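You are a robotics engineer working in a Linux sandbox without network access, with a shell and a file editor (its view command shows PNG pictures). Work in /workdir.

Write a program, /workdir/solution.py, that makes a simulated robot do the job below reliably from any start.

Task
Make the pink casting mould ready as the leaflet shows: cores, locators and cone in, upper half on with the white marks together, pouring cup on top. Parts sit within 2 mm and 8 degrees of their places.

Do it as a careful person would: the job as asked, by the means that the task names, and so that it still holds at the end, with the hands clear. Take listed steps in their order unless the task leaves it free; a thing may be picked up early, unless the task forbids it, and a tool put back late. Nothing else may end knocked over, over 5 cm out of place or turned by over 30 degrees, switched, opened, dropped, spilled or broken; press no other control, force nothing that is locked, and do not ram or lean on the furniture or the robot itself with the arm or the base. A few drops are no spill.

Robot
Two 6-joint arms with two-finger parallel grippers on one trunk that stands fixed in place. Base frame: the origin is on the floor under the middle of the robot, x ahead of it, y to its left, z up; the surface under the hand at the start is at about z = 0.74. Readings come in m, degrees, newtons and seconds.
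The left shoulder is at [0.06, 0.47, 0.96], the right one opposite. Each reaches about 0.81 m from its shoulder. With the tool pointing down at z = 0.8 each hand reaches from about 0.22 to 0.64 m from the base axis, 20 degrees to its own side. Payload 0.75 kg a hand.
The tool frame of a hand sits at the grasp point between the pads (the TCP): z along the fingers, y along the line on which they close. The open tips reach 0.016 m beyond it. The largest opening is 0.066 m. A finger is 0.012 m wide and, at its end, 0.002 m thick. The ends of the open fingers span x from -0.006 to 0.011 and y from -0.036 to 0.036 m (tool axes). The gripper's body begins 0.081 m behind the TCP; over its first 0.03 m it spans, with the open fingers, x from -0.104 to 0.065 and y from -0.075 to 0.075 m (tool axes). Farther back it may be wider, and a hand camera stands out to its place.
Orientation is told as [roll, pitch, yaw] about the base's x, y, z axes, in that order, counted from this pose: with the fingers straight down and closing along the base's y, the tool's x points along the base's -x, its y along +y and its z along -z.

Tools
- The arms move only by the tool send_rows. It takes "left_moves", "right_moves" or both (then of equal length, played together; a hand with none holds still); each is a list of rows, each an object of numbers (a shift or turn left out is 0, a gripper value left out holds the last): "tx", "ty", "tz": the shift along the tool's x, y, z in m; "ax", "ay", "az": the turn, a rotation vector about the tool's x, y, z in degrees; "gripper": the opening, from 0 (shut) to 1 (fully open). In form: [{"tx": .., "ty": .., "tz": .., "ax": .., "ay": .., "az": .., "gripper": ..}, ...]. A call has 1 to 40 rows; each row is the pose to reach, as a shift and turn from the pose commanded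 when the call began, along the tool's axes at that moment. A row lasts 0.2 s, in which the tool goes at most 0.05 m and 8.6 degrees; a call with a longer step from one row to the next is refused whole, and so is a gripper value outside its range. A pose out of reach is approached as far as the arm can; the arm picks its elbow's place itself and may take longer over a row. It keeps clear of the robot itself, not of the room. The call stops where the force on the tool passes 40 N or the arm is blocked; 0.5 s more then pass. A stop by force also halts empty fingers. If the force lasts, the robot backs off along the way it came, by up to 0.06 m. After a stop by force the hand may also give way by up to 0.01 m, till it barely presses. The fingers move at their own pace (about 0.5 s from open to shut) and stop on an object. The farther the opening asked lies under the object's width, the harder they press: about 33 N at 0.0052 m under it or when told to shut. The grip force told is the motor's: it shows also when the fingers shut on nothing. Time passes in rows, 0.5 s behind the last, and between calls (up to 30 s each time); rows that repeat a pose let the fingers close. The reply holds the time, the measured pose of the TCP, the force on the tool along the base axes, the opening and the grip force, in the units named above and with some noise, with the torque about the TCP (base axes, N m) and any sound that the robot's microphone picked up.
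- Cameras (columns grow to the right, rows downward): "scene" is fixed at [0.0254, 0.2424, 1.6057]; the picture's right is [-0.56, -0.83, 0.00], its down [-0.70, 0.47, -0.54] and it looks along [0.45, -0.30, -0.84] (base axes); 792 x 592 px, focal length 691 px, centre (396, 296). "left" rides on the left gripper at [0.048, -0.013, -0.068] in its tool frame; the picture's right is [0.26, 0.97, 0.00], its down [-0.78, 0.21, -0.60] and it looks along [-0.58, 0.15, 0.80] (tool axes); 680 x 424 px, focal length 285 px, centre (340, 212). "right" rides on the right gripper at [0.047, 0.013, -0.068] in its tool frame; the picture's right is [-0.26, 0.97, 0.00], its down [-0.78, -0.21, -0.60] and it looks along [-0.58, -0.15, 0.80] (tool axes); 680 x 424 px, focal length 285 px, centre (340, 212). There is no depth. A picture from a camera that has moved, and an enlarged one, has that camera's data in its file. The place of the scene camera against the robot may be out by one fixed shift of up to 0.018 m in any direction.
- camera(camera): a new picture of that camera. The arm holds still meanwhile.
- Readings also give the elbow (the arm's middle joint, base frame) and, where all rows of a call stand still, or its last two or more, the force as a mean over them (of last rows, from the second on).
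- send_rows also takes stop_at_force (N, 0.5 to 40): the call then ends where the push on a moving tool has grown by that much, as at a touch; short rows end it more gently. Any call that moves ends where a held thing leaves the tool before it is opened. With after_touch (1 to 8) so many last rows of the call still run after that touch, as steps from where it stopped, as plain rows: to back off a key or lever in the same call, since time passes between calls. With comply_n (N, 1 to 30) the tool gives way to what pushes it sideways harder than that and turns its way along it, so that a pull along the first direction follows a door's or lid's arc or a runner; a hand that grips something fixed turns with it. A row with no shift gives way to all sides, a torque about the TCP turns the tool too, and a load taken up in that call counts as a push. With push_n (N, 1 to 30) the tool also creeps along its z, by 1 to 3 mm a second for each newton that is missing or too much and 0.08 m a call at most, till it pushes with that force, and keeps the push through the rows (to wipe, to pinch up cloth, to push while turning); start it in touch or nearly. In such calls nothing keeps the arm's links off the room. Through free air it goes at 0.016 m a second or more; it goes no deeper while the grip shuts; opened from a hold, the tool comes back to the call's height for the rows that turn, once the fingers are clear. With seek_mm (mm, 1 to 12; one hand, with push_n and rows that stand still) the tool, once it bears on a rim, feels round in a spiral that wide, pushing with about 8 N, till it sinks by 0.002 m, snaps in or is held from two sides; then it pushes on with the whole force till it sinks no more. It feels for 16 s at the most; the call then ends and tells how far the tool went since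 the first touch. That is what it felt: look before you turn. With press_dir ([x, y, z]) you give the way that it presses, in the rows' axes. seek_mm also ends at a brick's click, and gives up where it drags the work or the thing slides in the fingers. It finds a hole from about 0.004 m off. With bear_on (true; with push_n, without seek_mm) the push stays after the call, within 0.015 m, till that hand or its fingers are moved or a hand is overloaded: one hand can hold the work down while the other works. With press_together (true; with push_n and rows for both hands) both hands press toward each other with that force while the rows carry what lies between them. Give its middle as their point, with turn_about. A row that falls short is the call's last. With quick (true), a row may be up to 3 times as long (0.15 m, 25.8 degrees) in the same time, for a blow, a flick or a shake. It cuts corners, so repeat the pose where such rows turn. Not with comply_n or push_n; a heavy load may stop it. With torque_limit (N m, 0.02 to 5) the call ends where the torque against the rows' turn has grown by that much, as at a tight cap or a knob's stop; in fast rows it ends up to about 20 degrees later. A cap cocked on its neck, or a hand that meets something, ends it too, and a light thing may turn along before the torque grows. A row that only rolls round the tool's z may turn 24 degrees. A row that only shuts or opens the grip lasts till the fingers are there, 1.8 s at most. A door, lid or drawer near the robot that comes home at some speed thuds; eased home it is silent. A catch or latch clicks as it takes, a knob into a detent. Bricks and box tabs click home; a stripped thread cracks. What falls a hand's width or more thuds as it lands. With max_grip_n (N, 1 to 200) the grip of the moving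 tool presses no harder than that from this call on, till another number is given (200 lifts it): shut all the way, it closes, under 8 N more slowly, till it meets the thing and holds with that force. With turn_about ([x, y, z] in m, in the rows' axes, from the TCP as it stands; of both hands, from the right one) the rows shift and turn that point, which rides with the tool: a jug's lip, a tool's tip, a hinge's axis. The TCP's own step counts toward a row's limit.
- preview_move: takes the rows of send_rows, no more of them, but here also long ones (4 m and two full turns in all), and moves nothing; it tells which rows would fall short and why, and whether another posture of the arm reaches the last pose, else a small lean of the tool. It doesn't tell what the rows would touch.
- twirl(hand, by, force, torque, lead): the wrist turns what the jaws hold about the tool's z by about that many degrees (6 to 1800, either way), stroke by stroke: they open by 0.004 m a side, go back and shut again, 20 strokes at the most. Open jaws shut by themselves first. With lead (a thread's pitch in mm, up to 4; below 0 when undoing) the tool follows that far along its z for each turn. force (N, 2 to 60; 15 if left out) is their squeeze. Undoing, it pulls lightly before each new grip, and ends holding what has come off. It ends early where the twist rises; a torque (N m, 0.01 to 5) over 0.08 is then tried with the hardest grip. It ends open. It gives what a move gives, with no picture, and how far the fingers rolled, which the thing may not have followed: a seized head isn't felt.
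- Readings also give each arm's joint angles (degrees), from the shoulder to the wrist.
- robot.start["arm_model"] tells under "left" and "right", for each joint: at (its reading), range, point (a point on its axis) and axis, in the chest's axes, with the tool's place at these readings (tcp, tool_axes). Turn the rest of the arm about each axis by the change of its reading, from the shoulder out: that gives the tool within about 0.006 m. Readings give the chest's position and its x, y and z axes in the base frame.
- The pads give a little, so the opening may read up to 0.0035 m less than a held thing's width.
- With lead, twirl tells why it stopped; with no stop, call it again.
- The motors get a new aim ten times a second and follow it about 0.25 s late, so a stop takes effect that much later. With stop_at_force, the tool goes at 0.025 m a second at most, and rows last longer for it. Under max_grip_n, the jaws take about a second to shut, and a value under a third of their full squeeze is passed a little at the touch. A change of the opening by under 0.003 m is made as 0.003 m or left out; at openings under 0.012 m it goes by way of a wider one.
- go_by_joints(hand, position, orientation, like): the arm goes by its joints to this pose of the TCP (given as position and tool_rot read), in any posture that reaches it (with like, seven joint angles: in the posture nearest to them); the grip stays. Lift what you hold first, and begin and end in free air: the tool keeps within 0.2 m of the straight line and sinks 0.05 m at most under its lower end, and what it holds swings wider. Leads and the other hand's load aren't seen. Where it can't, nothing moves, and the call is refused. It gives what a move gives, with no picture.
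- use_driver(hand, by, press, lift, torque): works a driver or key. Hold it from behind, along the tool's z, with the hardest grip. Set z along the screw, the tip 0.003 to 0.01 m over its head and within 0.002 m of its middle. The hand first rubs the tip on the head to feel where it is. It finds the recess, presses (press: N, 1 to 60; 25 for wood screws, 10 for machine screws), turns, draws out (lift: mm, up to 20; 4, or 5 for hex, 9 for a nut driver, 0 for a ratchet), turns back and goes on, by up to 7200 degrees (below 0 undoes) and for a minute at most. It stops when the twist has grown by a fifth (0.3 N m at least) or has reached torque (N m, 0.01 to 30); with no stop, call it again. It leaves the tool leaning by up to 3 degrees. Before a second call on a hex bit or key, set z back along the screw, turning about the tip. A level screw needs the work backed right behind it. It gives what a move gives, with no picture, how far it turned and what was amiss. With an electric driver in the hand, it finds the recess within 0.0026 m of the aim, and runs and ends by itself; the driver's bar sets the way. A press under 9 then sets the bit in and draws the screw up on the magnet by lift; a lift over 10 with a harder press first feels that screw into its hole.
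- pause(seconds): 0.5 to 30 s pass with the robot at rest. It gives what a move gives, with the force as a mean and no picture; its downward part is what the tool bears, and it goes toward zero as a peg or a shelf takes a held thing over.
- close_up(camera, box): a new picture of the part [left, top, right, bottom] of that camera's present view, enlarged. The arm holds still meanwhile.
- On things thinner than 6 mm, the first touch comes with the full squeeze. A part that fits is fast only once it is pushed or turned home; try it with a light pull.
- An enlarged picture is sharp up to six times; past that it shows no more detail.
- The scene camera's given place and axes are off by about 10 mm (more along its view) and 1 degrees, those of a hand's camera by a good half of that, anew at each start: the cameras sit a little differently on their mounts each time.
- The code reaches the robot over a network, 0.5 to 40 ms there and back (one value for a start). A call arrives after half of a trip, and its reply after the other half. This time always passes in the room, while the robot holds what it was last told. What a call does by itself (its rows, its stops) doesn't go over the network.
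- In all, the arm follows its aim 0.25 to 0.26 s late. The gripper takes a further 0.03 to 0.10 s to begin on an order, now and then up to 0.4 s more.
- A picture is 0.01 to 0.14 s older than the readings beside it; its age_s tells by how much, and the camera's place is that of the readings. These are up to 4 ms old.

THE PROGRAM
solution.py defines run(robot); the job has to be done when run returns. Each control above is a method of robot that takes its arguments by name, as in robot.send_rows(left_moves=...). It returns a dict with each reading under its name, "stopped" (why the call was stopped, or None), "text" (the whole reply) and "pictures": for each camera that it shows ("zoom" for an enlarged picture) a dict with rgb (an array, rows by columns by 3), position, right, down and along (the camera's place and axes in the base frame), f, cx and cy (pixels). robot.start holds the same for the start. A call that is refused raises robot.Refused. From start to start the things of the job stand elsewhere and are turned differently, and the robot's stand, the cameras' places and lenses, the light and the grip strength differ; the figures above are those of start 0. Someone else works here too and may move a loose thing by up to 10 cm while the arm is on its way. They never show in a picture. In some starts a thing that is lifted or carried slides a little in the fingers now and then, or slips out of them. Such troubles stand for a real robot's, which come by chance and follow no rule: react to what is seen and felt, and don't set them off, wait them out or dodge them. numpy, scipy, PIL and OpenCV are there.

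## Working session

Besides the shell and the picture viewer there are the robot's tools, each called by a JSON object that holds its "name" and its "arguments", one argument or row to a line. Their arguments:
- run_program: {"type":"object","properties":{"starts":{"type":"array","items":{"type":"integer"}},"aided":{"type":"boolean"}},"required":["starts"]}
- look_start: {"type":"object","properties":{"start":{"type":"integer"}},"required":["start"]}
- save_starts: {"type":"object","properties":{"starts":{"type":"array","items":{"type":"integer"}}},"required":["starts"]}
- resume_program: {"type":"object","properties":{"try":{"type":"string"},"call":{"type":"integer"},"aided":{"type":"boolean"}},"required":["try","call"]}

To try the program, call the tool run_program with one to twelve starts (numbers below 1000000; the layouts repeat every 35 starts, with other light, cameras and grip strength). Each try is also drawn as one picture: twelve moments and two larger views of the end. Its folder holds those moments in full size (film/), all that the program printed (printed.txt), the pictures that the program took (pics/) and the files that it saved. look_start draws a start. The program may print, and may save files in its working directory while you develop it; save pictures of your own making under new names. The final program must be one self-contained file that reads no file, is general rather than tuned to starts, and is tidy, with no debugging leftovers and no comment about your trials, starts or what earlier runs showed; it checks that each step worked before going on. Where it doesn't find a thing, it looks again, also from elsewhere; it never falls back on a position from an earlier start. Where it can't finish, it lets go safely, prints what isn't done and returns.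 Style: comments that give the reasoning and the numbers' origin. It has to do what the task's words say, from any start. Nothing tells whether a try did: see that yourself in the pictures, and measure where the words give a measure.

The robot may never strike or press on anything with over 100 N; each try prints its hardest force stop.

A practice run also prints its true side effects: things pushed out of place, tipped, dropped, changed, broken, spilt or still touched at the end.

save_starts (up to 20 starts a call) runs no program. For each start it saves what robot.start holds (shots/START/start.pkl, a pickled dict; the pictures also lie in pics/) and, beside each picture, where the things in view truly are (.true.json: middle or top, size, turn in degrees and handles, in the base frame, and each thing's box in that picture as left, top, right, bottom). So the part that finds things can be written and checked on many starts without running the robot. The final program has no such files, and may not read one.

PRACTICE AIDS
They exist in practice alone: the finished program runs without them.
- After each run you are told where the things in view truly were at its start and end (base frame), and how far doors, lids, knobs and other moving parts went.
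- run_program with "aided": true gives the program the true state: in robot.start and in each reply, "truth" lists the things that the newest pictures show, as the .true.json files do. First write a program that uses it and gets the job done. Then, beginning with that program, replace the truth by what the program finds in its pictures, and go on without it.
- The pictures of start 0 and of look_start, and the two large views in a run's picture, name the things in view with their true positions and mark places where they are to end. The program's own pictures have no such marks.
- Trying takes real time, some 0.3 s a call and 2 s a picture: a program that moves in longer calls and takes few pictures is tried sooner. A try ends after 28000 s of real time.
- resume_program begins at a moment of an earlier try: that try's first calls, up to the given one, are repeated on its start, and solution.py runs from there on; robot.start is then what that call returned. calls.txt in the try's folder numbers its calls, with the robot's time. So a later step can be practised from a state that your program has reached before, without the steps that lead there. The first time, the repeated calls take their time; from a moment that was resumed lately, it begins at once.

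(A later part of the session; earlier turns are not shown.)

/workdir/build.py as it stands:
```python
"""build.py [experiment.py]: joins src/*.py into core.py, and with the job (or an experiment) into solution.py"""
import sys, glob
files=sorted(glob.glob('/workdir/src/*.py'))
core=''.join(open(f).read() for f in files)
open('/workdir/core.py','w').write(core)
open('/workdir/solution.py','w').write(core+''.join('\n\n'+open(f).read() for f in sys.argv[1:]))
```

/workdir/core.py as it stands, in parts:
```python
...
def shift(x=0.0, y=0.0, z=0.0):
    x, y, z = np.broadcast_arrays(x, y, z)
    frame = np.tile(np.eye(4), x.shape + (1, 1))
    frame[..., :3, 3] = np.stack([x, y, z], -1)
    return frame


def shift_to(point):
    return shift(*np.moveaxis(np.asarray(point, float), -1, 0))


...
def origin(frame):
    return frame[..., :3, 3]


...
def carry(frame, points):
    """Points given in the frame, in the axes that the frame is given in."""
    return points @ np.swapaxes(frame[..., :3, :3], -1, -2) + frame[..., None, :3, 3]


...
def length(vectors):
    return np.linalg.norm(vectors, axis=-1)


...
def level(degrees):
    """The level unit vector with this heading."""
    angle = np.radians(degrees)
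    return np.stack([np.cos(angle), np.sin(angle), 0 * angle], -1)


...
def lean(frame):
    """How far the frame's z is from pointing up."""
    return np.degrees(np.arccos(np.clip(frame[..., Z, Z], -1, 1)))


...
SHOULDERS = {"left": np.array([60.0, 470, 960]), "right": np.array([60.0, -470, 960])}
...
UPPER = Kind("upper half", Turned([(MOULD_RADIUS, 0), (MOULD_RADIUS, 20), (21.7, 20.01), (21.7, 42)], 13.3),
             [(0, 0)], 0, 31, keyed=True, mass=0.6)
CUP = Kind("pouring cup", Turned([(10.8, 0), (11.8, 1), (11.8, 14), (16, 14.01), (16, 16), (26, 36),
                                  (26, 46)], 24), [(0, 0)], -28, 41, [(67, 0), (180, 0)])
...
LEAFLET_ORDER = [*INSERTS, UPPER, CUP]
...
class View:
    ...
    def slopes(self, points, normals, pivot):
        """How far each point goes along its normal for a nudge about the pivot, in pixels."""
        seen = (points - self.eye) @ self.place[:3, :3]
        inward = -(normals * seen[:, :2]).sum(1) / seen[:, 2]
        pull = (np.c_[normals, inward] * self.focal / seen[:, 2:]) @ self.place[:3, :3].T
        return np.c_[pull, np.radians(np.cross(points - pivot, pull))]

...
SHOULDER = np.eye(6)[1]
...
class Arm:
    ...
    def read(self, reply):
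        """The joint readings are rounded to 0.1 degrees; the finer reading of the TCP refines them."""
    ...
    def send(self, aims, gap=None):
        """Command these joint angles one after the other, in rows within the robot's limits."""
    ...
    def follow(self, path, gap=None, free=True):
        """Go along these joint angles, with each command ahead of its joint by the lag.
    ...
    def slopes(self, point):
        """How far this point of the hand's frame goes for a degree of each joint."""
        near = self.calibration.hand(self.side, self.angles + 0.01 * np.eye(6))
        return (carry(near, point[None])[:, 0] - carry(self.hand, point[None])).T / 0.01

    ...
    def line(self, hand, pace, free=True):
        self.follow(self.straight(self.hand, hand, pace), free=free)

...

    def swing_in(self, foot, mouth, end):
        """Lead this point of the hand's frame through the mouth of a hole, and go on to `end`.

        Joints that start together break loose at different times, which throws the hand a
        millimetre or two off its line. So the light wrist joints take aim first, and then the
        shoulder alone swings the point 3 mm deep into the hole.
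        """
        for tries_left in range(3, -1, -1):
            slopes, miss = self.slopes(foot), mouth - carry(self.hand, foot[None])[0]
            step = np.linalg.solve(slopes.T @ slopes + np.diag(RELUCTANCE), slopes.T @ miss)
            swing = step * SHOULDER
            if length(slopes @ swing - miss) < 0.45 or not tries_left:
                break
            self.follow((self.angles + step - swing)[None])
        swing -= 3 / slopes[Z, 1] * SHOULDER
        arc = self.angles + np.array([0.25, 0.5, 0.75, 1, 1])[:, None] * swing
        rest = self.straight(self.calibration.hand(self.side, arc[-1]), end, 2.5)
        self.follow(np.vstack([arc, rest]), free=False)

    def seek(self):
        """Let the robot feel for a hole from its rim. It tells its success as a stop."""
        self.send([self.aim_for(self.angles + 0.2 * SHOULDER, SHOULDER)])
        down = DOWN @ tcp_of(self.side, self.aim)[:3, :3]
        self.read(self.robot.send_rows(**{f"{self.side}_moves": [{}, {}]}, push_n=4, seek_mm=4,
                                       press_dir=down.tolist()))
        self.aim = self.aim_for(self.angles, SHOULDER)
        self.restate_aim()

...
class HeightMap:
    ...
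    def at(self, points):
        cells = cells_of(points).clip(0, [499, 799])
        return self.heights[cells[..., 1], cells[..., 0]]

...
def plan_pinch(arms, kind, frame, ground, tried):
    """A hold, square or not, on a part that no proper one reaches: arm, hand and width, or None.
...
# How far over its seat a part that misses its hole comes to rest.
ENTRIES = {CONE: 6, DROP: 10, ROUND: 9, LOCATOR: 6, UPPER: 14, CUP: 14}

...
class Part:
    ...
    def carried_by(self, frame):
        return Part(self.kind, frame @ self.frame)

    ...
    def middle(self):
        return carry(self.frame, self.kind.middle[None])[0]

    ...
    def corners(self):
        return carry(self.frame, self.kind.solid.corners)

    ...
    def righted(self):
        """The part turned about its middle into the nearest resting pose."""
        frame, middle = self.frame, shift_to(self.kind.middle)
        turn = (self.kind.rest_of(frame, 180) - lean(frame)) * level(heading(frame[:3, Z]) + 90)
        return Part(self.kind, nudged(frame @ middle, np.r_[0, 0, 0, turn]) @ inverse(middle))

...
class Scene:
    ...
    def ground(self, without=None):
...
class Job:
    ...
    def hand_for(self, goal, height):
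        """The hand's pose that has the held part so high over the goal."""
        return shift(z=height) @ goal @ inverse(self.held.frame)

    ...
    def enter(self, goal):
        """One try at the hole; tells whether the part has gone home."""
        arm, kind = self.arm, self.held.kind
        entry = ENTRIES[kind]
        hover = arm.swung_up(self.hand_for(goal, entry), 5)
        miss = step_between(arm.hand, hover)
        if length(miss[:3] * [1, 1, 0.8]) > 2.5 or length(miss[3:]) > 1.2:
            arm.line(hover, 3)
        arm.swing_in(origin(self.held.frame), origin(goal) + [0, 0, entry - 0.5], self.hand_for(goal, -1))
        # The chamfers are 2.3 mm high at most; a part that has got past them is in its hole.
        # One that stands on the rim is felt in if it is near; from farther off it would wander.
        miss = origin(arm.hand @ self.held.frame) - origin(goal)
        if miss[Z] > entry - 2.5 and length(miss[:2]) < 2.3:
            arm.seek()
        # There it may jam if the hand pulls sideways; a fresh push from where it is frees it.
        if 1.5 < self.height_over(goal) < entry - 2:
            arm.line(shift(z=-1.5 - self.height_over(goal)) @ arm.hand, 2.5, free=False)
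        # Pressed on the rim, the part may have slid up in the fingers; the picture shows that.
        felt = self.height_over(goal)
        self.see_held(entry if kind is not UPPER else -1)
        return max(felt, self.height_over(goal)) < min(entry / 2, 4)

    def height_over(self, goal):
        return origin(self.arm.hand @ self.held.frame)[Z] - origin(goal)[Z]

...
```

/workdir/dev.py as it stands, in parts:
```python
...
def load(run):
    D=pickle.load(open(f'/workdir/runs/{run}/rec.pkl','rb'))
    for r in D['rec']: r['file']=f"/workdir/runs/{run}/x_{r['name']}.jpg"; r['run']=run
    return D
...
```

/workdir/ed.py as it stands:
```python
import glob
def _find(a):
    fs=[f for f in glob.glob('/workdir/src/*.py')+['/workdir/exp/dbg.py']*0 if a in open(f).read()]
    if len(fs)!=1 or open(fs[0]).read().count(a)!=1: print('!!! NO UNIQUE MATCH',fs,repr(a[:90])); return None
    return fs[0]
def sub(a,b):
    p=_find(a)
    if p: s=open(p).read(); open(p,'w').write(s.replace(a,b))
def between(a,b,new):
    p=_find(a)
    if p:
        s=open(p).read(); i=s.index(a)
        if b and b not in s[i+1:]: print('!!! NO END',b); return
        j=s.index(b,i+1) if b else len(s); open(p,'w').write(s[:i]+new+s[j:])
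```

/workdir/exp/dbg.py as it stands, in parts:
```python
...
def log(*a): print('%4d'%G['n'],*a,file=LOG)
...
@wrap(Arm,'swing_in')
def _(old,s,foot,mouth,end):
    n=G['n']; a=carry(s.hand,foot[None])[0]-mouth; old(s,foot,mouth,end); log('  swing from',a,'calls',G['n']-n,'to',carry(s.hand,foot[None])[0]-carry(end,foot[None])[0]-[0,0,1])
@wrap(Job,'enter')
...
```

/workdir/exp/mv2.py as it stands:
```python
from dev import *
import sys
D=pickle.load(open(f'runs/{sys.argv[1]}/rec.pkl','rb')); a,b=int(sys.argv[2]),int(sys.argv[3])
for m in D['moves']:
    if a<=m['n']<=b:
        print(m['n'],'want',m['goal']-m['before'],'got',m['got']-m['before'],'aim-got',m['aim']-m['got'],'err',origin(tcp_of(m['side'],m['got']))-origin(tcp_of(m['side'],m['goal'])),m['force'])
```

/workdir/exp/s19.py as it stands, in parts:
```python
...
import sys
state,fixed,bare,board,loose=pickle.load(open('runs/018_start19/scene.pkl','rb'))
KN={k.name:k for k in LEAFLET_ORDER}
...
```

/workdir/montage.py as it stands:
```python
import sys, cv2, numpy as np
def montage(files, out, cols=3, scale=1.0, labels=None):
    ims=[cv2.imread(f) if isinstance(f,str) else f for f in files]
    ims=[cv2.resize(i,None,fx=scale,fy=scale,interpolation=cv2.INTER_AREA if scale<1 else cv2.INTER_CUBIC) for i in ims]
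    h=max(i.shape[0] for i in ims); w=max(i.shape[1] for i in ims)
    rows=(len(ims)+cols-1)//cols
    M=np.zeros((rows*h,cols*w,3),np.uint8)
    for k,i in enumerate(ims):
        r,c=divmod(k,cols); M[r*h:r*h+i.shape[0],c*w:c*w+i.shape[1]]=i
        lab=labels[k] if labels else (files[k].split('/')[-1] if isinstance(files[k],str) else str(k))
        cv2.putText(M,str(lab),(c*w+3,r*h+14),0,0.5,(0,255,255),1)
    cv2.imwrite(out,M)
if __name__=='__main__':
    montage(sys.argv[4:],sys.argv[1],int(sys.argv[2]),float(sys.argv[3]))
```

```bash
cd /workdir && cat > exp/mc.py <<'E'
from dev import *
import sys
KN={k.name:k for k in LEAFLET_ORDER}
rng=np.random.default_rng(1); bad=[]; n=0
for run in sorted(glob.glob('runs/018_*')+glob.glob('runs/017_*')):
    state,fixed,bare,board,loose=pickle.load(open(run+'/scene.pkl','rb'))
    class R: pass
    R.start=pickle.load(open('shots/%s/start.pkl'%run.split('start')[1],'rb'))
    s=Scene(R); s.calibration.state=state; s.bench.fixed=fixed.astype(np.float32); s.bench.bare=np.unpackbits(bare).reshape(800,500)>0; s.bench.board=board; s.mould_found=True
    allp=[Part(KN[n_],f) for n_,f in loose]
    for p in allp:
        if p.kind is UPPER: continue
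        rank=LEAFLET_ORDER.index(p.kind)
        s.loose=[q for q in allp if q is not p and LEAFLET_ORDER.index(q.kind)>=rank]
        s.seated=[Part(k,x) for k in LEAFLET_ORDER[:rank+1] for x in k.seats][:-1]
        g=s.ground()
        for t in range(20):
            d=rng.uniform(50,100)*level(rng.uniform(0,360)); q=p.carried_by(shift_to(d)).righted()
            h=g.at(q.corners)
            if h.max()!=h.min() or h.max()>753: continue
            q=q.carried_by(shift(z=h.max()-q.corners[:,2].min())); n+=1
            if plan_pinch(s.arms,q.kind,q.frame,g,[]) is None: bad.append(q); print(run[5:],q.kind.name,q.middle.round(),'%.0f'%lean(q.frame),'reach %.0f'%min(length((q.middle-x)[:2]) for x in SHOULDERS.values()),flush=True)
            break
print(len(bad),n)
E
time ./py exp/mc.py
```

```text
017_start9 locator [635.  -8. 750.] 0 reach 737
1 284
real	2m18.657s
user	2m43.454s
sys	0m9.326s
```

```bash
cd /workdir && ./py exp/an4.py 018
```

```text
cone n 18 direct ok 8 direct fail 5 seek ok 5 seek fail 0
drop n 61 direct ok 41 direct fail 13 seek ok 6 seek fail 1
locator n 44 direct ok 18 direct fail 10 seek ok 16 seek fail 0
pouring n 11 direct ok 11 direct fail 0 seek ok 0 seek fail 0
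round n 63 direct ok 40 direct fail 19 seek ok 4 seek fail 0
upper n 25 direct ok 10 direct fail 15 seek ok 0 seek fail 0
cone     off 1.0 z  3.2 calls 1  31d False None end 3.3 t6 018_start19 150
cone     off 1.1 z  2.8 calls 1  31d False None end 2.9 t8 018_start19 163
cone     off 2.7 z  5.4 calls 4  45d False None end 5.4 t1 018_start22 187
cone     off 2.9 z  6.3 calls 4  25u False None end 6.3 t2 018_start19 200
cone     off 4.8 z  8.7 calls 2  31d False None end 8.7 t1 018_start19 157
drop     off 1.5 z  4.8 calls 1  25u False None end 4.6 t2 018_start24 270
drop     off 1.5 z  6.4 calls 4  20u False None end 6.0 t1 018_start21 258
drop     off 1.9 z  7.1 calls 4  20u False None end 6.9 t2 018_start21 249
drop     off 2.3 z  7.7 calls 4  25d False None end 7.3 t1 018_start26 289
drop     off 2.5 z  9.4 calls 4  44d False None end 9.4 t1 018_start13 241
drop     off 2.6 z  8.6 calls 1  29d False None end 8.6 t6 018_start17 311
drop     off 2.8 z  8.1 calls 4  28d False None end 8.1 t4 018_start22 291
drop     off 3.3 z  8.8 calls 2  19d False None end 8.8 t4 018_start25 252
drop     off 3.5 z  9.9 calls 4   1d False None end 9.9 t1 018_start10 259
drop     off 3.6 z 10.4 calls 4  11d False None end 10.4 t5 018_start26 226
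drop     off 3.9 z  9.4 calls 4  25u False None end 9.4 t8 018_start17 204
drop     off 3.9 z  9.0 calls 2  15d False None end 9.0 t8 018_start24 212
drop     off 3.9 z 10.7 calls 3  13u False None end 10.7 t2 018_start27 296
locator  off 2.5 z  7.1 calls 4  21d False None end 7.1 t3 018_start25 418
locator  off 2.5 z  6.2 calls 4  26u False None end 6.2 t0 018_start14 477
locator  off 2.8 z  4.0 calls 4  25d False None end 4.0 t2 018_start27 583
locator  off 3.3 z  6.1 calls 4  21d False None end 6.1 t1 018_start25 427
locator  off 4.1 z  5.8 calls 4   1d False None end 5.8 t0 018_start22 488
locator  off 4.3 z  5.4 calls 4  28d False None end 5.4 t0 018_start10 523
locator  off 4.3 z  5.4 calls 4   1d False None end 5.4 t1 018_start27 521
locator  off 4.8 z  8.1 calls 4  26d False None end 8.1 t2 018_start15 744
locator  off 5.1 z  4.9 calls 4  11d False None end 4.9 t2 018_start22 549
locator  off 8.3 z  5.5 calls 4  11d False None end 5.5 t2 018_start22 540
round    off 2.3 z  7.8 calls 4  50d False None end 7.8 t4 018_start15 581
round    off 2.4 z  8.0 calls 4   1d False None end 8.0 t3 018_start15 504
round    off 2.9 z  8.4 calls 2  19d False None end 8.4 t4 018_start15 462
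round    off 2.9 z  8.4 calls 3  20d False None end 8.4 t5 018_start14 363
round    off 3.0 z  8.1 calls 4  20d False None end 8.1 t6 018_start15 565
round    off 3.0 z  7.5 calls 3  19u False None end 7.5 t4 018_start27 493
round    off 3.4 z  7.9 calls 4  20d False None end 7.9 t5 018_start15 646
round    off 3.5 z  8.6 calls 2  35d False None end 8.6 t9 018_start25 362
round    off 3.5 z  7.9 calls 4  40d False None end 7.9 t9 018_start22 397
round    off 3.8 z  9.2 calls 4  30d False None end 9.2 t1 018_start25 332
round    off 3.9 z  7.8 calls 4  45u False None end 7.8 t9 018_start27 416
round    off 3.9 z  9.9 calls 4  19u False None end 9.9 t1 018_start27 475
round    off 4.0 z  9.1 calls 4  20d False None end 9.1 t7 018_start15 556
round    off 4.3 z  6.9 calls 2  20d False None end 6.7 t10 018_start15 661
round    off 4.3 z  9.8 calls 4  20d False None end 9.8 t0 018_start15 654
round    off 4.3 z  9.3 calls 4  20d False None end 9.3 t1 018_start15 538
round    off 5.3 z  9.8 calls 4  20d False None end 9.8 t3 018_start15 547
round    off 5.4 z  6.1 calls 4  19u False None end 6.2 t0 018_start27 485
round    off 6.2 z  8.3 calls 4  19d False None end 8.3 t14 018_start15 455
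upper    off 2.3 z  9.7 calls 4  25u False None end 8.8 t1 018_start27 668
upper    off 2.8 z  9.6 calls 4  20u False None end 9.7 t1 018_start24 584
upper    off 2.8 z 11.2 calls 1  25u False None end 11.3 t0 018_start15 791
upper    off 3.0 z  9.8 calls 4  25u False None end 9.6 t0 018_start15 839
upper    off 3.7 z 11.9 calls 4  25u False None end 12.0 t1 018_start27 660
upper    off 4.0 z  9.9 calls 4  25u False None end 9.8 t1 018_start22 585
upper    off 4.1 z 13.3 calls 3  25u False None end 13.3 t0 018_start17 568
upper    off 4.3 z 12.2 calls 1  25u False None end 12.2 t0 018_start17 634
upper    off 4.5 z 12.2 calls 3  25u False None end 12.2 t1 018_start15 778
upper    off 5.0 z 11.3 calls 4  26u False None end 11.4 t1 018_start10 563
upper    off 5.1 z 12.7 calls 4  25u False None end 12.7 t0 018_start15 785
upper    off 5.7 z 13.0 calls 4  25u False None end 13.0 t0 018_start17 630
upper    off 5.8 z 14.2 calls 4  25u False None end 14.2 t1 018_start17 582
upper    off 6.1 z 12.9 calls 4  25u False None end 12.9 t1 018_start17 641
upper    off 6.8 z 13.9 calls 4  25u False None end 13.9 t0 018_start17 575
cone     off 0.6 z  4.7 calls 4  46d True  (array([-0. ,  0.2, -4.7]), 8) end -0.1 t1 018_start15 221
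cone     off 0.9 z  5.0 calls 4  25d True  (array([-1. , -1.4, -4.3]), 12) end 0.6 t1 018_start25 158
cone     off 1.1 z  5.1 calls 2  40u True  (array([-0. , -0.3, -5. ]), 7) end 0.1 t1 018_start13 161
cone     off 1.1 z  5.0 calls 2  10u True  (array([-0.3, -0.1, -5.2]), 5) end -0.2 t1 018_start27 203
cone     off 1.2 z  4.4 calls 2  45d True  (array([ 0.1,  0.1, -4.9]), 9) end -0.5 t0 018_start10 213
drop     off 0.6 z  7.7 calls 2   5d True  (array([-5. , -0.8, -7.9]), 19) end -0.2 t1 018_start17 283
drop     off 0.6 z  8.1 calls 4   1d False (array([-1.3,  1.5, -5.7]), 8) end 2.1 t12 018_start27 281
drop     off 1.2 z  7.7 calls 4   1d True  (array([-1.1, -1.2, -8.4]), 15) end -0.7 t175 018_start19 298
drop     off 1.4 z  8.3 calls 4  15d True  (array([-0.6,  0.5, -8.5]), 7) end -0.2 t0 018_start17 180
drop     off 1.5 z  8.0 calls 4  15d True  (array([-5.2, -6.5, -8.3]), 19) end -0.2 t0 018_start14 316
drop     off 1.9 z  7.7 calls 4  15d True  (array([-1.7, -0.5, -8.3]), 12) end -0.6 t1 018_start26 261
drop     off 2.2 z  8.0 calls 4   0d True  (array([-0.9,  0.6, -8.4]), 11) end -0.4 t2 018_start15 269
locator  off 0.1 z  4.8 calls 4  28d True  (array([-0.3,  0.5, -5. ]), 14) end -0.2 t1 018_start10 535
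locator  off 0.4 z  5.2 calls 2  21d True  (array([-0.5,  1.6, -2. ]), 10) end 1.6 t2 018_start25 437
locator  off 0.5 z  4.1 calls 2  22d True  (array([-1.7,  1. , -4.5]), 19) end -0.4 t1 018_start17 475
locator  off 0.6 z  4.7 calls 2   5u True  (array([ 0.9, -0.8, -5.2]), 16) end -0.6 t1 018_start27 558
locator  off 0.6 z  4.1 calls 1  20u True  (array([ 0.4, -0.1, -5.6]), 7) end -1.5 t1 018_start21 453
locator  off 1.1 z  5.9 calls 4  48d True  (array([-0.9,  4. , -5.5]), 8) end 0.4 t11 018_start26 632
locator  off 1.1 z  4.2 calls 3  25d True  (array([-0.1, -0.1, -4.6]), 8) end -0.4 t0 018_start17 501
locator  off 1.2 z  4.4 calls 4  20u True  (array([-0.3, -0.2, -4.7]), 6) end -0.4 t0 018_start22 461
locator  off 1.2 z  4.9 calls 4   1d True  (array([-3.7,  2.5, -5.6]), 8) end -0.7 t3 018_start10 468
locator  off 1.2 z  5.8 calls 4  21d True  (array([-0.4,  0.9, -6.1]), 6) end -0.2 t1 018_start26 685
locator  off 1.3 z  3.8 calls 4   1d True  (array([-0.2,  0.4, -5.3]), 6) end -1.5 t1 018_start27 532
locator  off 1.3 z  5.4 calls 1  22d True  (array([ 1.3,  0.9, -4.6]), 16) end 0.8 t13 018_start14 455
locator  off 1.5 z  5.0 calls 4   9u True  (array([-1. ,  0.1, -5.9]), 8) end -0.9 t1 018_start21 405
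locator  off 2.1 z  5.7 calls 2  25d True  (array([-2.2,  2.4, -3.9]), 16) end 1.4 t12 018_start27 594
locator  off 2.1 z  6.5 calls 4   4u True  (array([-1. ,  0.2, -6.1]), 9) end 0.4 t0 018_start10 500
locator  off 2.3 z  5.3 calls 4   9u True  (array([-0.3,  2. , -5.8]), 9) end -0.5 t1 018_start15 721
round    off 1.4 z  7.4 calls 4   1d True  (array([ 6.6, -2.1, -8.5]), 18) end -1.1 t1 018_start17 351
round    off 1.4 z  6.8 calls 4   1d True  (array([  0.1,  -1.8, -12.5]), 19) end -5.7 t1 018_start27 375
round    off 1.7 z  7.8 calls 1  43d True  (array([-0.2,  0.7, -6.4]), 5) end 1.4 t1 018_start15 478
round    off 2.1 z  7.0 calls 4  15u True  (array([-0.4, -0.2, -5.3]), 5) end -0.4 t5 018_start22 326
```

```bash
cd /workdir && ./py exp/an4.py 017 | head -6; grep -v TEXT runs/018_start17/log.txt | awk '$1>=545 && $1<=660' | cut -c1-170; ./py exp/mv2.py 018_start17 560 585
```

```text
cone n 12 direct ok 5 direct fail 0 seek ok 5 seek fail 2
drop n 46 direct ok 33 direct fail 1 seek ok 9 seek fail 3
locator n 38 direct ok 14 direct fail 0 seek ok 17 seek fail 7
pouring n 10 direct ok 9 direct fail 1 seek ok 0 seek fail 0
round n 47 direct ok 30 direct fail 2 seek ok 11 seek fail 4
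upper n 10 direct ok 8 direct fail 0 seek ok 0 seek fail 2
 548   learn right [-0.3  0.2 -0.2 -0.1 -0.   0.1] True
 548   seated locator True 0.94 0.96 0.4 4.9 TRUE [-2.7  1.   0. ] t0
 548 inspect
 550   learn right [-1.5 -0.4  0.1  0.1 -0.1  0. ] True
 553   learn right [ 0.3 -0.5  0.  -0.2  0.1  0.1] True
 553   seated cone True 0.85 0.85 0.2 0.3 TRUE [-2.1  0.6  0. ] t0
 553   seated drop core True 0.56 0.57 0.2 0.9 TRUE [0.2 1.7 0. ] t0
 553   seated drop core True 0.39 0.42 0.3 1.5 TRUE [-3.3  1.9  0. ] t0
 553   seated drop core True 0.36 0.37 0.3 0.9 TRUE [-4.5 -1.6  0. ] t0
 553   seated drop core True 0.51 0.57 0.4 1.5 TRUE [-1.  -1.8  0. ] t0
 553   seated round core True 0.79 0.80 0.4 0.7 TRUE [-2.1 -0.8  0. ] t0
 553   seated round core True 0.73 0.75 0.3 0.7 TRUE [-1.7 -0.4  0. ] t0
 553   seated round core True 0.64 0.64 0.2 0.6 TRUE [-3.1  1.   0. ] t0
 553   seated round core True 0.70 0.73 0.3 0.8 TRUE [-3.5  0.6  0. ] t0
 553   seated locator True 0.97 0.98 0.5 0.7 TRUE [-2.1 -0.3  0. ] t0
 553   seated locator True 0.97 0.98 0.2 0.6 TRUE [-2.8  1.1  0. ] t0
 553   seated locator True 0.99 0.99 0.2 0.4 TRUE [-2.7  0.9  0. ] t0
 553 inspected True 12
 553 PICK upper half [ 464. -270.  773.] lean 0 right tilt 25 camup roll -0 width 43.4 
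 555   confirm upper half 0.81 True [ 3.3 -0.1  0.2  0.   0.   0. ] TRUE [-3.1  0.2 -0.2] t0
 557   settle [-0.4 -1.   0.4] -> [-0.4 -1.   0.4 -0.1  0.1 -0. ] 0
 559   lift tq 9.3 [ 0.1  1.3 62.2  0.1  0.1  0.2] 1
 559   gap 43.2
 560   held 0.73 0.72 0.72 [0.2 0.1 0.  0.4 0.1 0.2] gap 43.2 TRUE [-1.9  0.3 -0.5] t0
 560 INSERT upper half [0. 0. 0.] tilt 25 camup
 562   carried [ 0.5  1.3  3.5  0.5 -0.2  0.2] tq 10.4
 564   held 0.76 0.76 0.76 [-0.4 -0.1  1.9 -0.1  0.6 -0. ] gap 42.9 TRUE [-3.4 -1.  -0.2] t1
 567   swing from [2.7 2.8 4.7] calls 3 to [ 3.5  2.1 13.3]
 568   held 0.76 0.76 0.76 [-0.4  0.  -0.2  0.1 -1.5  0. ] gap 42.9 TRUE [-2.8 -1.  -0.3] t0
 568   down False [ 3.5  2.1 13.3] [ 2.6  1.6 13.3  0.   0.2  0.3] [-6.7, -6.1, 13.2] TRUE [-2.8 -1.  -0.3] t0
 570   held 0.76 0.76 0.76 [-0.1 -0.1 -0.1  0.1 -0.3  0. ] gap 42.9 TRUE [-3.2 -0.4  0.5] t1
 574   swing from [1.2 1.  4. ] calls 4 to [ 5.   4.6 13.9]
 575   held 0.75 0.75 0.73 [-0.5 -0.  -0.3  0.1 -1.8  0. ] gap 42.9 TRUE [-3.2 -0.4  0.1] t0
 575   down False [ 5.   4.6 13.9] [ 4.   4.  13.9  0.1  0.3  0.3] [-3.8, -4.4, 11.3] TRUE [-3.2 -0.4  0.1] t0
 577   held 0.75 0.75 0.75 [-0.1  0.   0.   0.1 -0.3  0. ] gap 42.9 TRUE [-2.8 -0.1  0.5] t1
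 581   swing from [0.7 2.9 5. ] calls 4 to [ 4.7  3.4 14.2]
 582   held 0.75 0.75 0.75 [-0.2  0.1 -0.2  0.1 -0.9  0. ] gap 42.9 TRUE [-3.1 -0.4 -0.2] t1
 582   down False [ 4.7  3.4 14.2] [ 4.1  3.  14.2  0.2 -0.5  0.6] [-5.0, -5.4, 10.0] TRUE [-3.1 -0.4 -0.2] t1
 585 LOSE upper half [464. -70. 793.] lean 0
 591   upper [464.8 -69.4 778.5] lean 4.5 score 0.80 TRUE [-1.6  0.2  0.5] t4
 591 PICK upper half [465. -71. 799.] lean 4 right tilt 31 camup roll -4 width 43.4 
 594   confirm upper half 0.77 True [0.1 1.  0.5 0.  0.  0. ] TRUE [-1.7 -0.8  0.1] t4
 596   settle [ 0.8 -0.5  1. ] -> [ 0.8 -0.5  1.  -0.  -0.2 -0.1] 0
 598   lift tq 10.3 [ 0.3  0.8 34.9  0.2 -0.3  0.1] 1
 598   gap 43.2
 598 ASIDE upper half
 600   carried [ 1.4  0.9  0.8 -0.1 -0.3  0. ] tq 7.5
 600 SET DOWN upper half [ 430. -310.  773.] lean 0 tilt 30
 605   at [-0.2 -0.1  0.   0.  -0.  -0.3]
 605 LOSE upper half [ 430. -310.  773.] lean 0
 610   upper [ 429.4 -310.4  752. ] lean 0.6 score 0.67 TRUE [-1.5 -0.4  0. ] t0
 610 inspect
 612   learn right [-0.1 -0.   0.   0.  -0.  -0.1] True
 615   learn right [ 0.8  0.5  0.2 -0.1  0.1 -0. ] True
 615   seated cone True 0.91 0.92 0.1 0.2 TRUE [-2.1  0.6  0. ] t0
 615   seated drop core True 0.59 0.59 0.2 0.7 TRUE [0.2 1.8 0. ] t0
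 615   seated drop core True 0.47 0.48 0.3 1.3 TRUE [-3.3  3.   0. ] t0
 615   seated drop core True 0.41 0.42 0.2 0.5 TRUE [-4.5 -0.6  0. ] t0
 615   seated drop core True 0.50 0.55 0.4 1.6 TRUE [ 0.  -1.7  0. ] t0
 615   seated round core True 0.83 0.84 0.4 0.7 TRUE [-2.1  0.2  0. ] t0
 615   seated round core True 0.79 0.80 0.2 0.5 TRUE [-1.7  0.6  0. ] t0
 615   seated round core True 0.67 0.72 0.5 1.3 TRUE [-2.1  1.   0. ] t0
 615   seated round core True 0.73 0.74 0.3 0.6 TRUE [-2.5  0.6  0. ] t0
 615   seated locator True 0.92 0.97 0.2 0.8 TRUE [-2.1 -0.3  0. ] t0
 615   seated locator True 0.95 0.98 0.1 0.8 TRUE [-1.8  1.2  0. ] t0
 615   seated locator True 0.90 0.99 1.2 1.9 TRUE [-1.7  2.   1. ] t11
 615 inspected True 12
 615 PICK upper half [ 429. -310.  773.] lean 0 right tilt 25 camup roll 0 width 43.4 
 617   confirm upper half 0.80 True [ 1.6 -0.3  0.2  0.   0.   0. ] TRUE [-3.1 -0.1 -0.2] t0
 619   settle [-0.3 -0.6  0.8] -> [-0.3 -0.6  0.8  0.1  0.1  0.1] 0
 621   lift tq 7.6 [ 0.3  0.4 61.4 -0.1  0.1  0.3] 1
 621   gap 43.2
 622   held 0.76 0.76 0.72 [-0.5  0.3 -0.2  0.  -0.1  0. ] gap 43.2 TRUE [-2.1  0.8 -0.5] t0
 622 INSERT upper half [0. 0. 0.] tilt 25 camup
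 623   carried [ 0.5  0.9  1.3  0.3 -0.3  0.1] tq 10.4
 625   held 0.76 0.76 0.75 [-0.8 -0.3  1.1  0.2 -0.2  0.1] gap 42.9 TRUE [-2.8 -0.6 -0.5] t1
 629   swing from [1.8 2.5 5. ] calls 4 to [ 4.3  3.7 13. ]
 630   held 0.76 0.76 0.76 [-0.5 -0.2 -0.2  0.3 -1.7  0.1] gap 42.9 TRUE [-3.5 -0.6  0.1] t0
 630   down False [ 4.3  3.7 13. ] [ 3.2  3.3 12.9  0.3  0.4  0.1] [-3.4, -4.4, 10.9] TRUE [-3.5 -0.6  0.1] t0
 632   held 0.76 0.76 0.76 [-0.   0.   0.1  0.  -0.1  0. ] gap 42.9 TRUE [-2.9 -0.5  0.1] t0
 633   swing from [0.8 1.2 4.4] calls 1 to [ 3.4  2.6 12.2]
 634   held 0.76 0.76 0.76 [-0.2 -0.1 -0.3  0.1 -1.   0.1] gap 42.9 TRUE [-2.8 -0.7 -0.3] t0
 634   down False [ 3.4  2.6 12.2] [ 2.7  2.3 12.3  0.1  0.   0.4] [-5.5, -4.9, 8.5] TRUE [-2.8 -0.7 -0.3] t0
 636   held 0.75 0.73 0.75 [-0.1 -0.   0.   0.  -0.2  0. ] gap 42.9 TRUE [-2.5 -0.1 -0.1] t1
 640   swing from [1.4 1.9 5.6] calls 4 to [ 4.4  4.2 12.9]
 641   held 0.74 0.74 0.73 [-0.6 -0.  -0.3  0.2 -1.9  0.1] gap 42.9 TRUE [-3.6 -0.8  0.1] t1
 641   down False [ 4.4  4.2 12.9] [ 3.2  3.7 12.9  0.6  0.7 -0.2] [-5.7, -6.5, 12.3] TRUE [-3.6 -0.8  0.1] t1
 644 LOSE upper half [464. -70. 793.] lean 0
 650   upper [464.3 -69.9 771.5] lean 0.3 score 0.72 TRUE [-2.5  0.2  0.5] t0
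 650 PICK pouring cup [527. 211. 775.] lean 0 left tilt 30 camdown roll -0 width 52.0 
 653   confirm pouring cup 0.65 True [ 1.9  1.4 -0.4  0.   0.   0. ] TRUE [ 1.2 -2.   0.4] t0
 655   settle [ 0.  -0.6 -0.5] -> [ 0.  -0.6 -0.5 -0.2  0.1 -0.3] 0
 657   gap 50.9
 658   held 0.69 0.69 0.69 [ 0.1 -0.   0.3 -0.4 -0.3  0.2] gap 50.9 TRUE [ 0.5 -2.1  0.3] t0
 658 INSERT pouring cup [ 0.  0. 28.] tilt 29 camdown
 660   carried [-2.2  2.2 -7.9  0.4  0.9  0.1] tq 8.7
562 want [  9.78   4.62  -6.83  15.38 -26.65 -85.48] got [  9.74   4.26  -6.79  15.69 -26.9  -85.89] aim-got [ 0.19 -0.72 -1.45 -0.37 -0.43  0.27] err [0.4  1.12 3.44] [-3.8, -3.8, -4.9]
563 want [ 0.04  2.03  0.81 -1.18 -2.72  1.49] got [ 0.03  2.1   0.51 -1.09 -2.7   1.49] aim-got [ 0.19 -0.9  -0.11 -0.53 -0.58  0.44] err [0.99 1.19 1.09] [1.1, 0.9, -3.8]
565 want [ 0.01  0.    0.03  0.19  0.67 -0.  ] got [ 0.03 -0.01  0.05  0.39  0.67 -0.2 ] aim-got [ 0.02 -2.18 -0.75 -0.46 -0.11  0.44] err [-0.53  0.31 -0.07] [0.1, 0.7, -5.3]
566 want [-0.01  0.   -0.   -0.23 -0.03 -0.  ] got [ 0.   -0.01 -0.01 -0.17 -0.   -0.28] aim-got [ 0.02 -2.2  -0.73 -0.61 -0.38  0.5 ] err [-0.21  0.13  0.04] [-0.9, -1.0, -6.0]
567 want [-0.11  2.    0.08 -0.11 -1.48  0.42] got [-0.14  0.53  0.1  -0.4  -1.31  0.21] aim-got [-0.09  0.56 -0.25 -0.24 -0.77  0.59] err [ 2.63  1.55 14.2 ] [-6.7, -6.1, 13.2]
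569 want [ 0.23 -1.09  1.   -0.78 -0.39  1.12] got [ 0.3  -0.92  1.08 -1.31 -0.66  1.38] aim-got [ 0.1  -3.69 -0.35  0.04 -0.37  0.08] err [ 0.17  0.1  -1.5 ] [4.9, 4.5, -6.7]
571 want [0.   0.   0.   0.09 0.09 0.  ] got [ 0.   -0.03  0.05  0.5   0.19 -0.19] aim-got [-0.02 -2.32 -0.89 -0.34 -0.09  0.15] err [-0.9   0.   -0.23] [-0.2, -1.1, -6.6]
572 want [-0.02  0.   -0.01 -0.34 -0.15 -0.  ] got [-0.02  0.03 -0.07 -0.51 -0.09 -0.01] aim-got [-0.01 -2.38 -0.79 -0.18 -0.6  -0.01] err [ 0.38 -0.19  0.  ] [1.0, -1.0, -5.3]
573 want [0.01 0.   0.   0.17 0.01 0.  ] got [ 0.02 -0.01 -0.02 -0.18 -0.12  0.12] aim-got [-0.02 -2.33 -0.84  0.29 -0.22 -0.14] err [0.77 0.19 0.52] [0.9, 0.9, -6.0]
574 want [-0.01  1.86  0.63 -0.54 -2.06  1.19] got [ 0.    0.63  0.2  -0.82 -2.01  0.99] aim-got [-0.02  0.22  0.1   0.21 -0.65  0.37] err [ 3.97  3.83 14.75] [-3.8, -4.4, 11.3]
576 want [ 0.22 -1.42  1.77 -1.29 -0.75  1.6 ] got [ 0.29 -1.26  1.63 -1.09 -0.96  1.61] aim-got [ 0.07 -3.76 -0.21 -0.34 -0.45  0.19] err [-0.16  1.62 -0.48] [3.8, 5.7, -7.4]
578 want [-0.02  0.    0.01 -0.37  0.34 -0.  ] got [ 0.   -0.05  0.06 -0.6   0.45 -0.1 ] aim-got [-0.08 -2.37 -0.81 -0.06 -0.17  0.12] err [-0.1  -0.49  0.12] [-0.2, -0.6, -6.6]
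579 want [ 0.    0.   -0.    0.08 -0.17  0.  ] got [-0.01 -0.01  0.01  0.37 -0.4   0.18] aim-got [-0.03 -2.4  -0.79 -0.26 -0.36 -0.16] err [-0.08  0.82  0.18] [0.4, 0.9, -6.3]
580 want [-0.01  0.    0.   -0.21  0.21 -0.  ] got [-0.01 -0.   -0.01 -0.08  0.   -0.08] aim-got [-0.04 -2.39 -0.77 -0.44  0.17  0.1 ] err [0.09 0.79 0.32] [1.2, 2.1, -6.4]
581 want [ 0.    1.97  0.71 -1.45 -2.14  1.7 ] got [ 0.01  0.63  0.33 -1.8  -1.78  1.19] aim-got [-0.04  0.27  0.11  0.01 -0.83  0.71] err [ 3.66  2.83 15.04] [-5.0, -5.4, 10.0]
583 want [0. 0. 0. 0. 0. 0.] got [ 0.04 -0.04  0.03 -0.19 -0.04 -0.09] aim-got [-0.07 -2.33 -0.84 -0.06 -0.25  0.12] err [-0.01  0.14  0.39] [-4.6, -3.0, -2.5]
585 want [ 0.   -3.54 -1.36  2.49  4.67 -2.9 ] got [ 0.01 -3.59 -0.99  2.41  4.3  -2.98] aim-got [-0.04 -2.49 -1.21  0.08  0.56 -0.05] err [-0.79 -0.4  -1.22] [-0.8, -0.5, -2.3]
```

```bash
cd /workdir && ls -t exp | head -30; grep -l "trials.pkl" exp/*.py
```

```text
mc.py
e1.py
ld.py
s19.py
s7.py
t_read.py
arm_model.py
raw2.py
mv2.py
an4.py
dbg.py
up2.py
an3.py
an2.py
raw1.py
an1.py
ins1.py
lift.py
seat1.py
loc1.py
bias.py
mv1.py
up1.py
rec.py
e7.py
e6.py
e5.py
jm.py
e4.py
e3.py
exp/an1.py
exp/an3.py
exp/ins1.py
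exp/raw1.py
exp/raw2.py
exp/t_read.py
```

```bash
cd /workdir && cat exp/ins1.py exp/an3.py
```

```text
# insertion trials without letting go
TR=[]; RAW=[]
@wrap(Arm,'read')
def _(old,s,r):
    old(s,r); RAW.append((G['n'],s.side,{k:r[k] for k in r if k.startswith(s.side)}))
rng=np.random.default_rng(int(time.time()))
def aim_wrist(self,foot,mouth):
    for tries_left in range(3,-1,-1):
        slopes, miss = self.slopes(foot), mouth - carry(self.hand, foot[None])[0]
        step = np.linalg.solve(slopes.T @ slopes + np.diag(RELUCTANCE), slopes.T @ miss)
        swing = step * SHOULDER
        if length(slopes @ swing - miss) < 0.5 or not tries_left: break
        self.follow((self.angles + step - swing)[None])
    res=slopes@swing-miss
    swing -= 3.5 / slopes[Z, 1] * SHOULDER
    self.follow(self.angles + np.array([0.25, 0.5, 0.75, 1, 1])[:, None] * swing,free=False)
    return res
def trials(s,seat):
    scene,arm,kind=s.scene,s.arm,s.held.kind; entry=ENTRIES[kind]
    s.carry_over(scene.mould@seat,max(kind.depth,entry)+22); s.see_mould()
    for k in range(12):
        T=dict(kind=kind.name,side=arm.side,n=G['n'],k=k); method='seek' if k%2 else 'dither'; T['method']=method
        if not s.gripping(): s.held=None; return
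        arm.line(arm.swung_up(s.hand_for(scene.mould@seat,entry),5),5); s.see_held(); mould=s.see_mould()
        goal=(scene.mould if mould is None else mould)@seat; m0=scene.mould
        if not s.can_put(goal): break
        hover=arm.swung_up(s.hand_for(goal,entry),5); miss=step_between(arm.hand,hover)
        if length(miss[:3]*[1,1,0.8])>2.5 or length(miss[3:])>1.2: arm.line(hover,3)
        off=level(rng.uniform(0,360))*rng.uniform(0,1)**.5*2.2; T['off']=off; T['hand']=arm.hand; T['held']=s.held.frame; T['goal']=goal
        foot=origin(s.held.frame); at=lambda:carry(arm.hand,foot[None])[0]-origin(goal)
        T['res']=aim_wrist(arm,foot,origin(goal)+[0,0,entry-.5]+off); T['first']=at(); T['f1']=arm.reply[arm.side+'_wrist_force']; T['steps']=[]
        view=arm.picture(origin(goal),70); T['pic']=G['n']
        if T['first'][Z]>entry-3:
            if method=='seek':
                d=tcp_of(arm.side,arm.aim)[:3,:3].T@DOWN; t0=arm.reply['clock']
                arm.read(arm.robot.send_rows(**{arm.side+'_moves':[{},{}]},push_n=4,seek_mm=4,press_dir=d.tolist()))
                T['steps'].append(at()); T['text']=[l for l in arm.reply['text'].split('\n') if not l.startswith(('clock','left','right','chest'))]; T['dt']=arm.reply['clock']-t0
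                arm.aim=arm.angles+(arm.lag_terms(arm.angles,SHOULDER)*arm.lag).sum(-1); arm.restate_aim()
            else:
                base=arm.aim; J=arm.slopes(foot); P=np.linalg.solve(J.T@J+np.diag([4,1000,4,.05,.05,1000]),J.T); ph=rng.uniform(0,360)
                for rho in (2.5,3.5,4.5,5.5):
                    arm.send(list(base+(rho*level(ph+np.arange(0,361,30.)))@P.T)+[base]); T['steps'].append(at()); ph+=120
                    if at()[Z]<min(entry-2.5,T['first'][Z]-1.2): break
        arm.line(s.hand_for(goal,-1),2.5,free=False); T['end']=at(); b=s.held; s.see_held(entry); T['seen']=s.height_over(goal); T['slid']=step_between(b.frame,s.held.frame)
        T['ok']=max(T['end'][Z],T['seen'])<min(entry-2,3); T['moved']=step_between(m0,scene.mould)
        log('TRIAL',kind.name,method,T['ok'],'off',off[:2],'res',T['res'][:2],'first',T['first'],[x for x in T['steps']],'end',T['end'],'slid',T['slid'],T.get('text',''),T.get('dt',''))
        TR.append(T)
        if k==11 and T['ok']: s.let_go(); return scene.seated.append(Part(kind,seat))
        arm.line(shift(z=entry+8-at()[Z])@arm.hand,4)
    arm.line(shift(z=30)@arm.hand,5); s.put_away()
Job.insert=trials
def work(s):
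    s.scene.prepare(); s.scene.map_bench()
    for kind in (DROP,ROUND,CONE):
        s.scene.loose=[p for p in s.scene.loose]
        try:
            keep=s.scene.loose; n=len(TR)
            for _ in range(6):
                if len(TR)>n and not s.held: break
                s.deliver() if s.held else s.fetch(kind)
        except (Blocked,GivenUp) as e: say('EXC',e); break
    pickle.dump(dict(trials=TR,raw=RAW),open('trials.pkl','wb'))
    say('END',[(m,sum(t['ok'] for t in TR if t['method']==m),sum(t['method']==m for t in TR)) for m in('seek','dither')])
Job.work=work
import pickle,glob
from core import *
np.set_printoptions(precision=1,suppress=True,linewidth=220)
rows=[]
for f in sorted(glob.glob('runs/015_*/trials.pkl')):
    T=pickle.load(open(f,'rb'))['trials']
    for a,b in zip(T,T[1:]+[None]):
        if a['method']!='seek' or not a['steps']: continue
        mv=length(origin(b['goal'])-origin(a['goal'])) if b and b['kind']==a['kind'] else -1
        txt=' '.join(a['text']); 
        rows.append((a['kind'],a['first'][2],length(a['first'][:2]),a['steps'][0][2],a['end'][2],a['ok'],mv,length(a['slid'][3:]),a['dt'],txt[:110]))
for r in sorted(rows): print('%-6.6s z0 %4.1f off %3.1f z1 %4.1f end %4.1f %d moved %4.1f swing %4.1f dt %4.1f %s'%r[:9]+'' if 0 else '%-6.6s z0 %4.1f off %3.1f z1 %4.1f end %4.1f %d moved %4.1f swing %4.1f dt %4.1f'%r[:9])
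import collections,re
print(collections.Counter(re.sub(r'[-\d.]+','#',' '.join(a.get('text',[]))) for f in sorted(glob.glob('runs/015_*/trials.pkl')) for a in pickle.load(open(f,'rb'))['trials']))
```

```bash
cd /workdir && cat > exp/e1.py <<'E'
from ed import *
sub('''    def swing_in(self, foot, mouth, end):
        """Lead this point of the hand's frame through the mouth of a hole, and go on to `end`.
''','''    def swing_in(self, foot, mouth):
        """Lead this point of the hand's frame into the mouth of a hole.
''')
sub('swings the point 3 mm deep into the hole.','swings the point 4 mm deep into the hole.')
between('''        swing -= 3 / slopes[Z, 1] * SHOULDER''','''    def seek(self):''','''        sink = -SHOULDER / slopes[Z, 1]
        self.follow(self.angles + np.linspace(0.25, 1, 4)[:, None] * (swing + 4 * sink), free=False)
        # The shoulder may have stuck short, or a chamfer may need a firmer push.
        if carry(self.hand, foot[None])[0, Z] > mouth[Z] - 2.3:
            self.send([self.aim + 3 * sink] * 2)

''')
sub('''origin(goal) + [0, 0, entry - 0.5], self.hand_for(goal, -1))''','''origin(goal) + [0, 0, entry - 0.5])''')
between('''        # There it may jam if the hand pulls sideways''','''        # Pressed on the rim, the part may''','''        # In its hole it may jam as the hand pulls sideways; a fresh push from there frees it.
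        for _ in range(2):
            if 1.3 < self.height_over(goal) < entry - 2:
                arm.line(shift(z=-1.5 - self.height_over(goal)) @ arm.hand, 2.5, free=False)
''')
sub('UPPER: 14, CUP: 14}','UPPER: 13, CUP: 14}')
s=open('exp/dbg.py').read()
s=s.replace('''def _(old,s,foot,mouth,end):
    n=G['n']; a=carry(s.hand,foot[None])[0]-mouth; old(s,foot,mouth,end); log('  swing from',a,'calls',G['n']-n,'to',carry(s.hand,foot[None])[0]-carry(end,foot[None])[0]-[0,0,1])''','''def _(old,s,foot,mouth):
    n=G['n']; a=carry(s.hand,foot[None])[0]-mouth; old(s,foot,mouth); log('  swing from',a,'calls',G['n']-n,'to',carry(s.hand,foot[None])[0]-mouth+[0,0,ENTRIES[G['job'].held.kind]-.5])''')
open('exp/dbg.py','w').write(s)
E
./py exp/e1.py; python build.py exp/dbg.py; grep -n "swing from" exp/dbg.py
```

```text
109:    n=G['n']; a=carry(s.hand,foot[None])[0]-mouth; old(s,foot,mouth); log('  swing from',a,'calls',G['n']-n,'to',carry(s.hand,foot[None])[0]-mouth+[0,0,ENTRIES[G['job'].held.kind]-.5])
```

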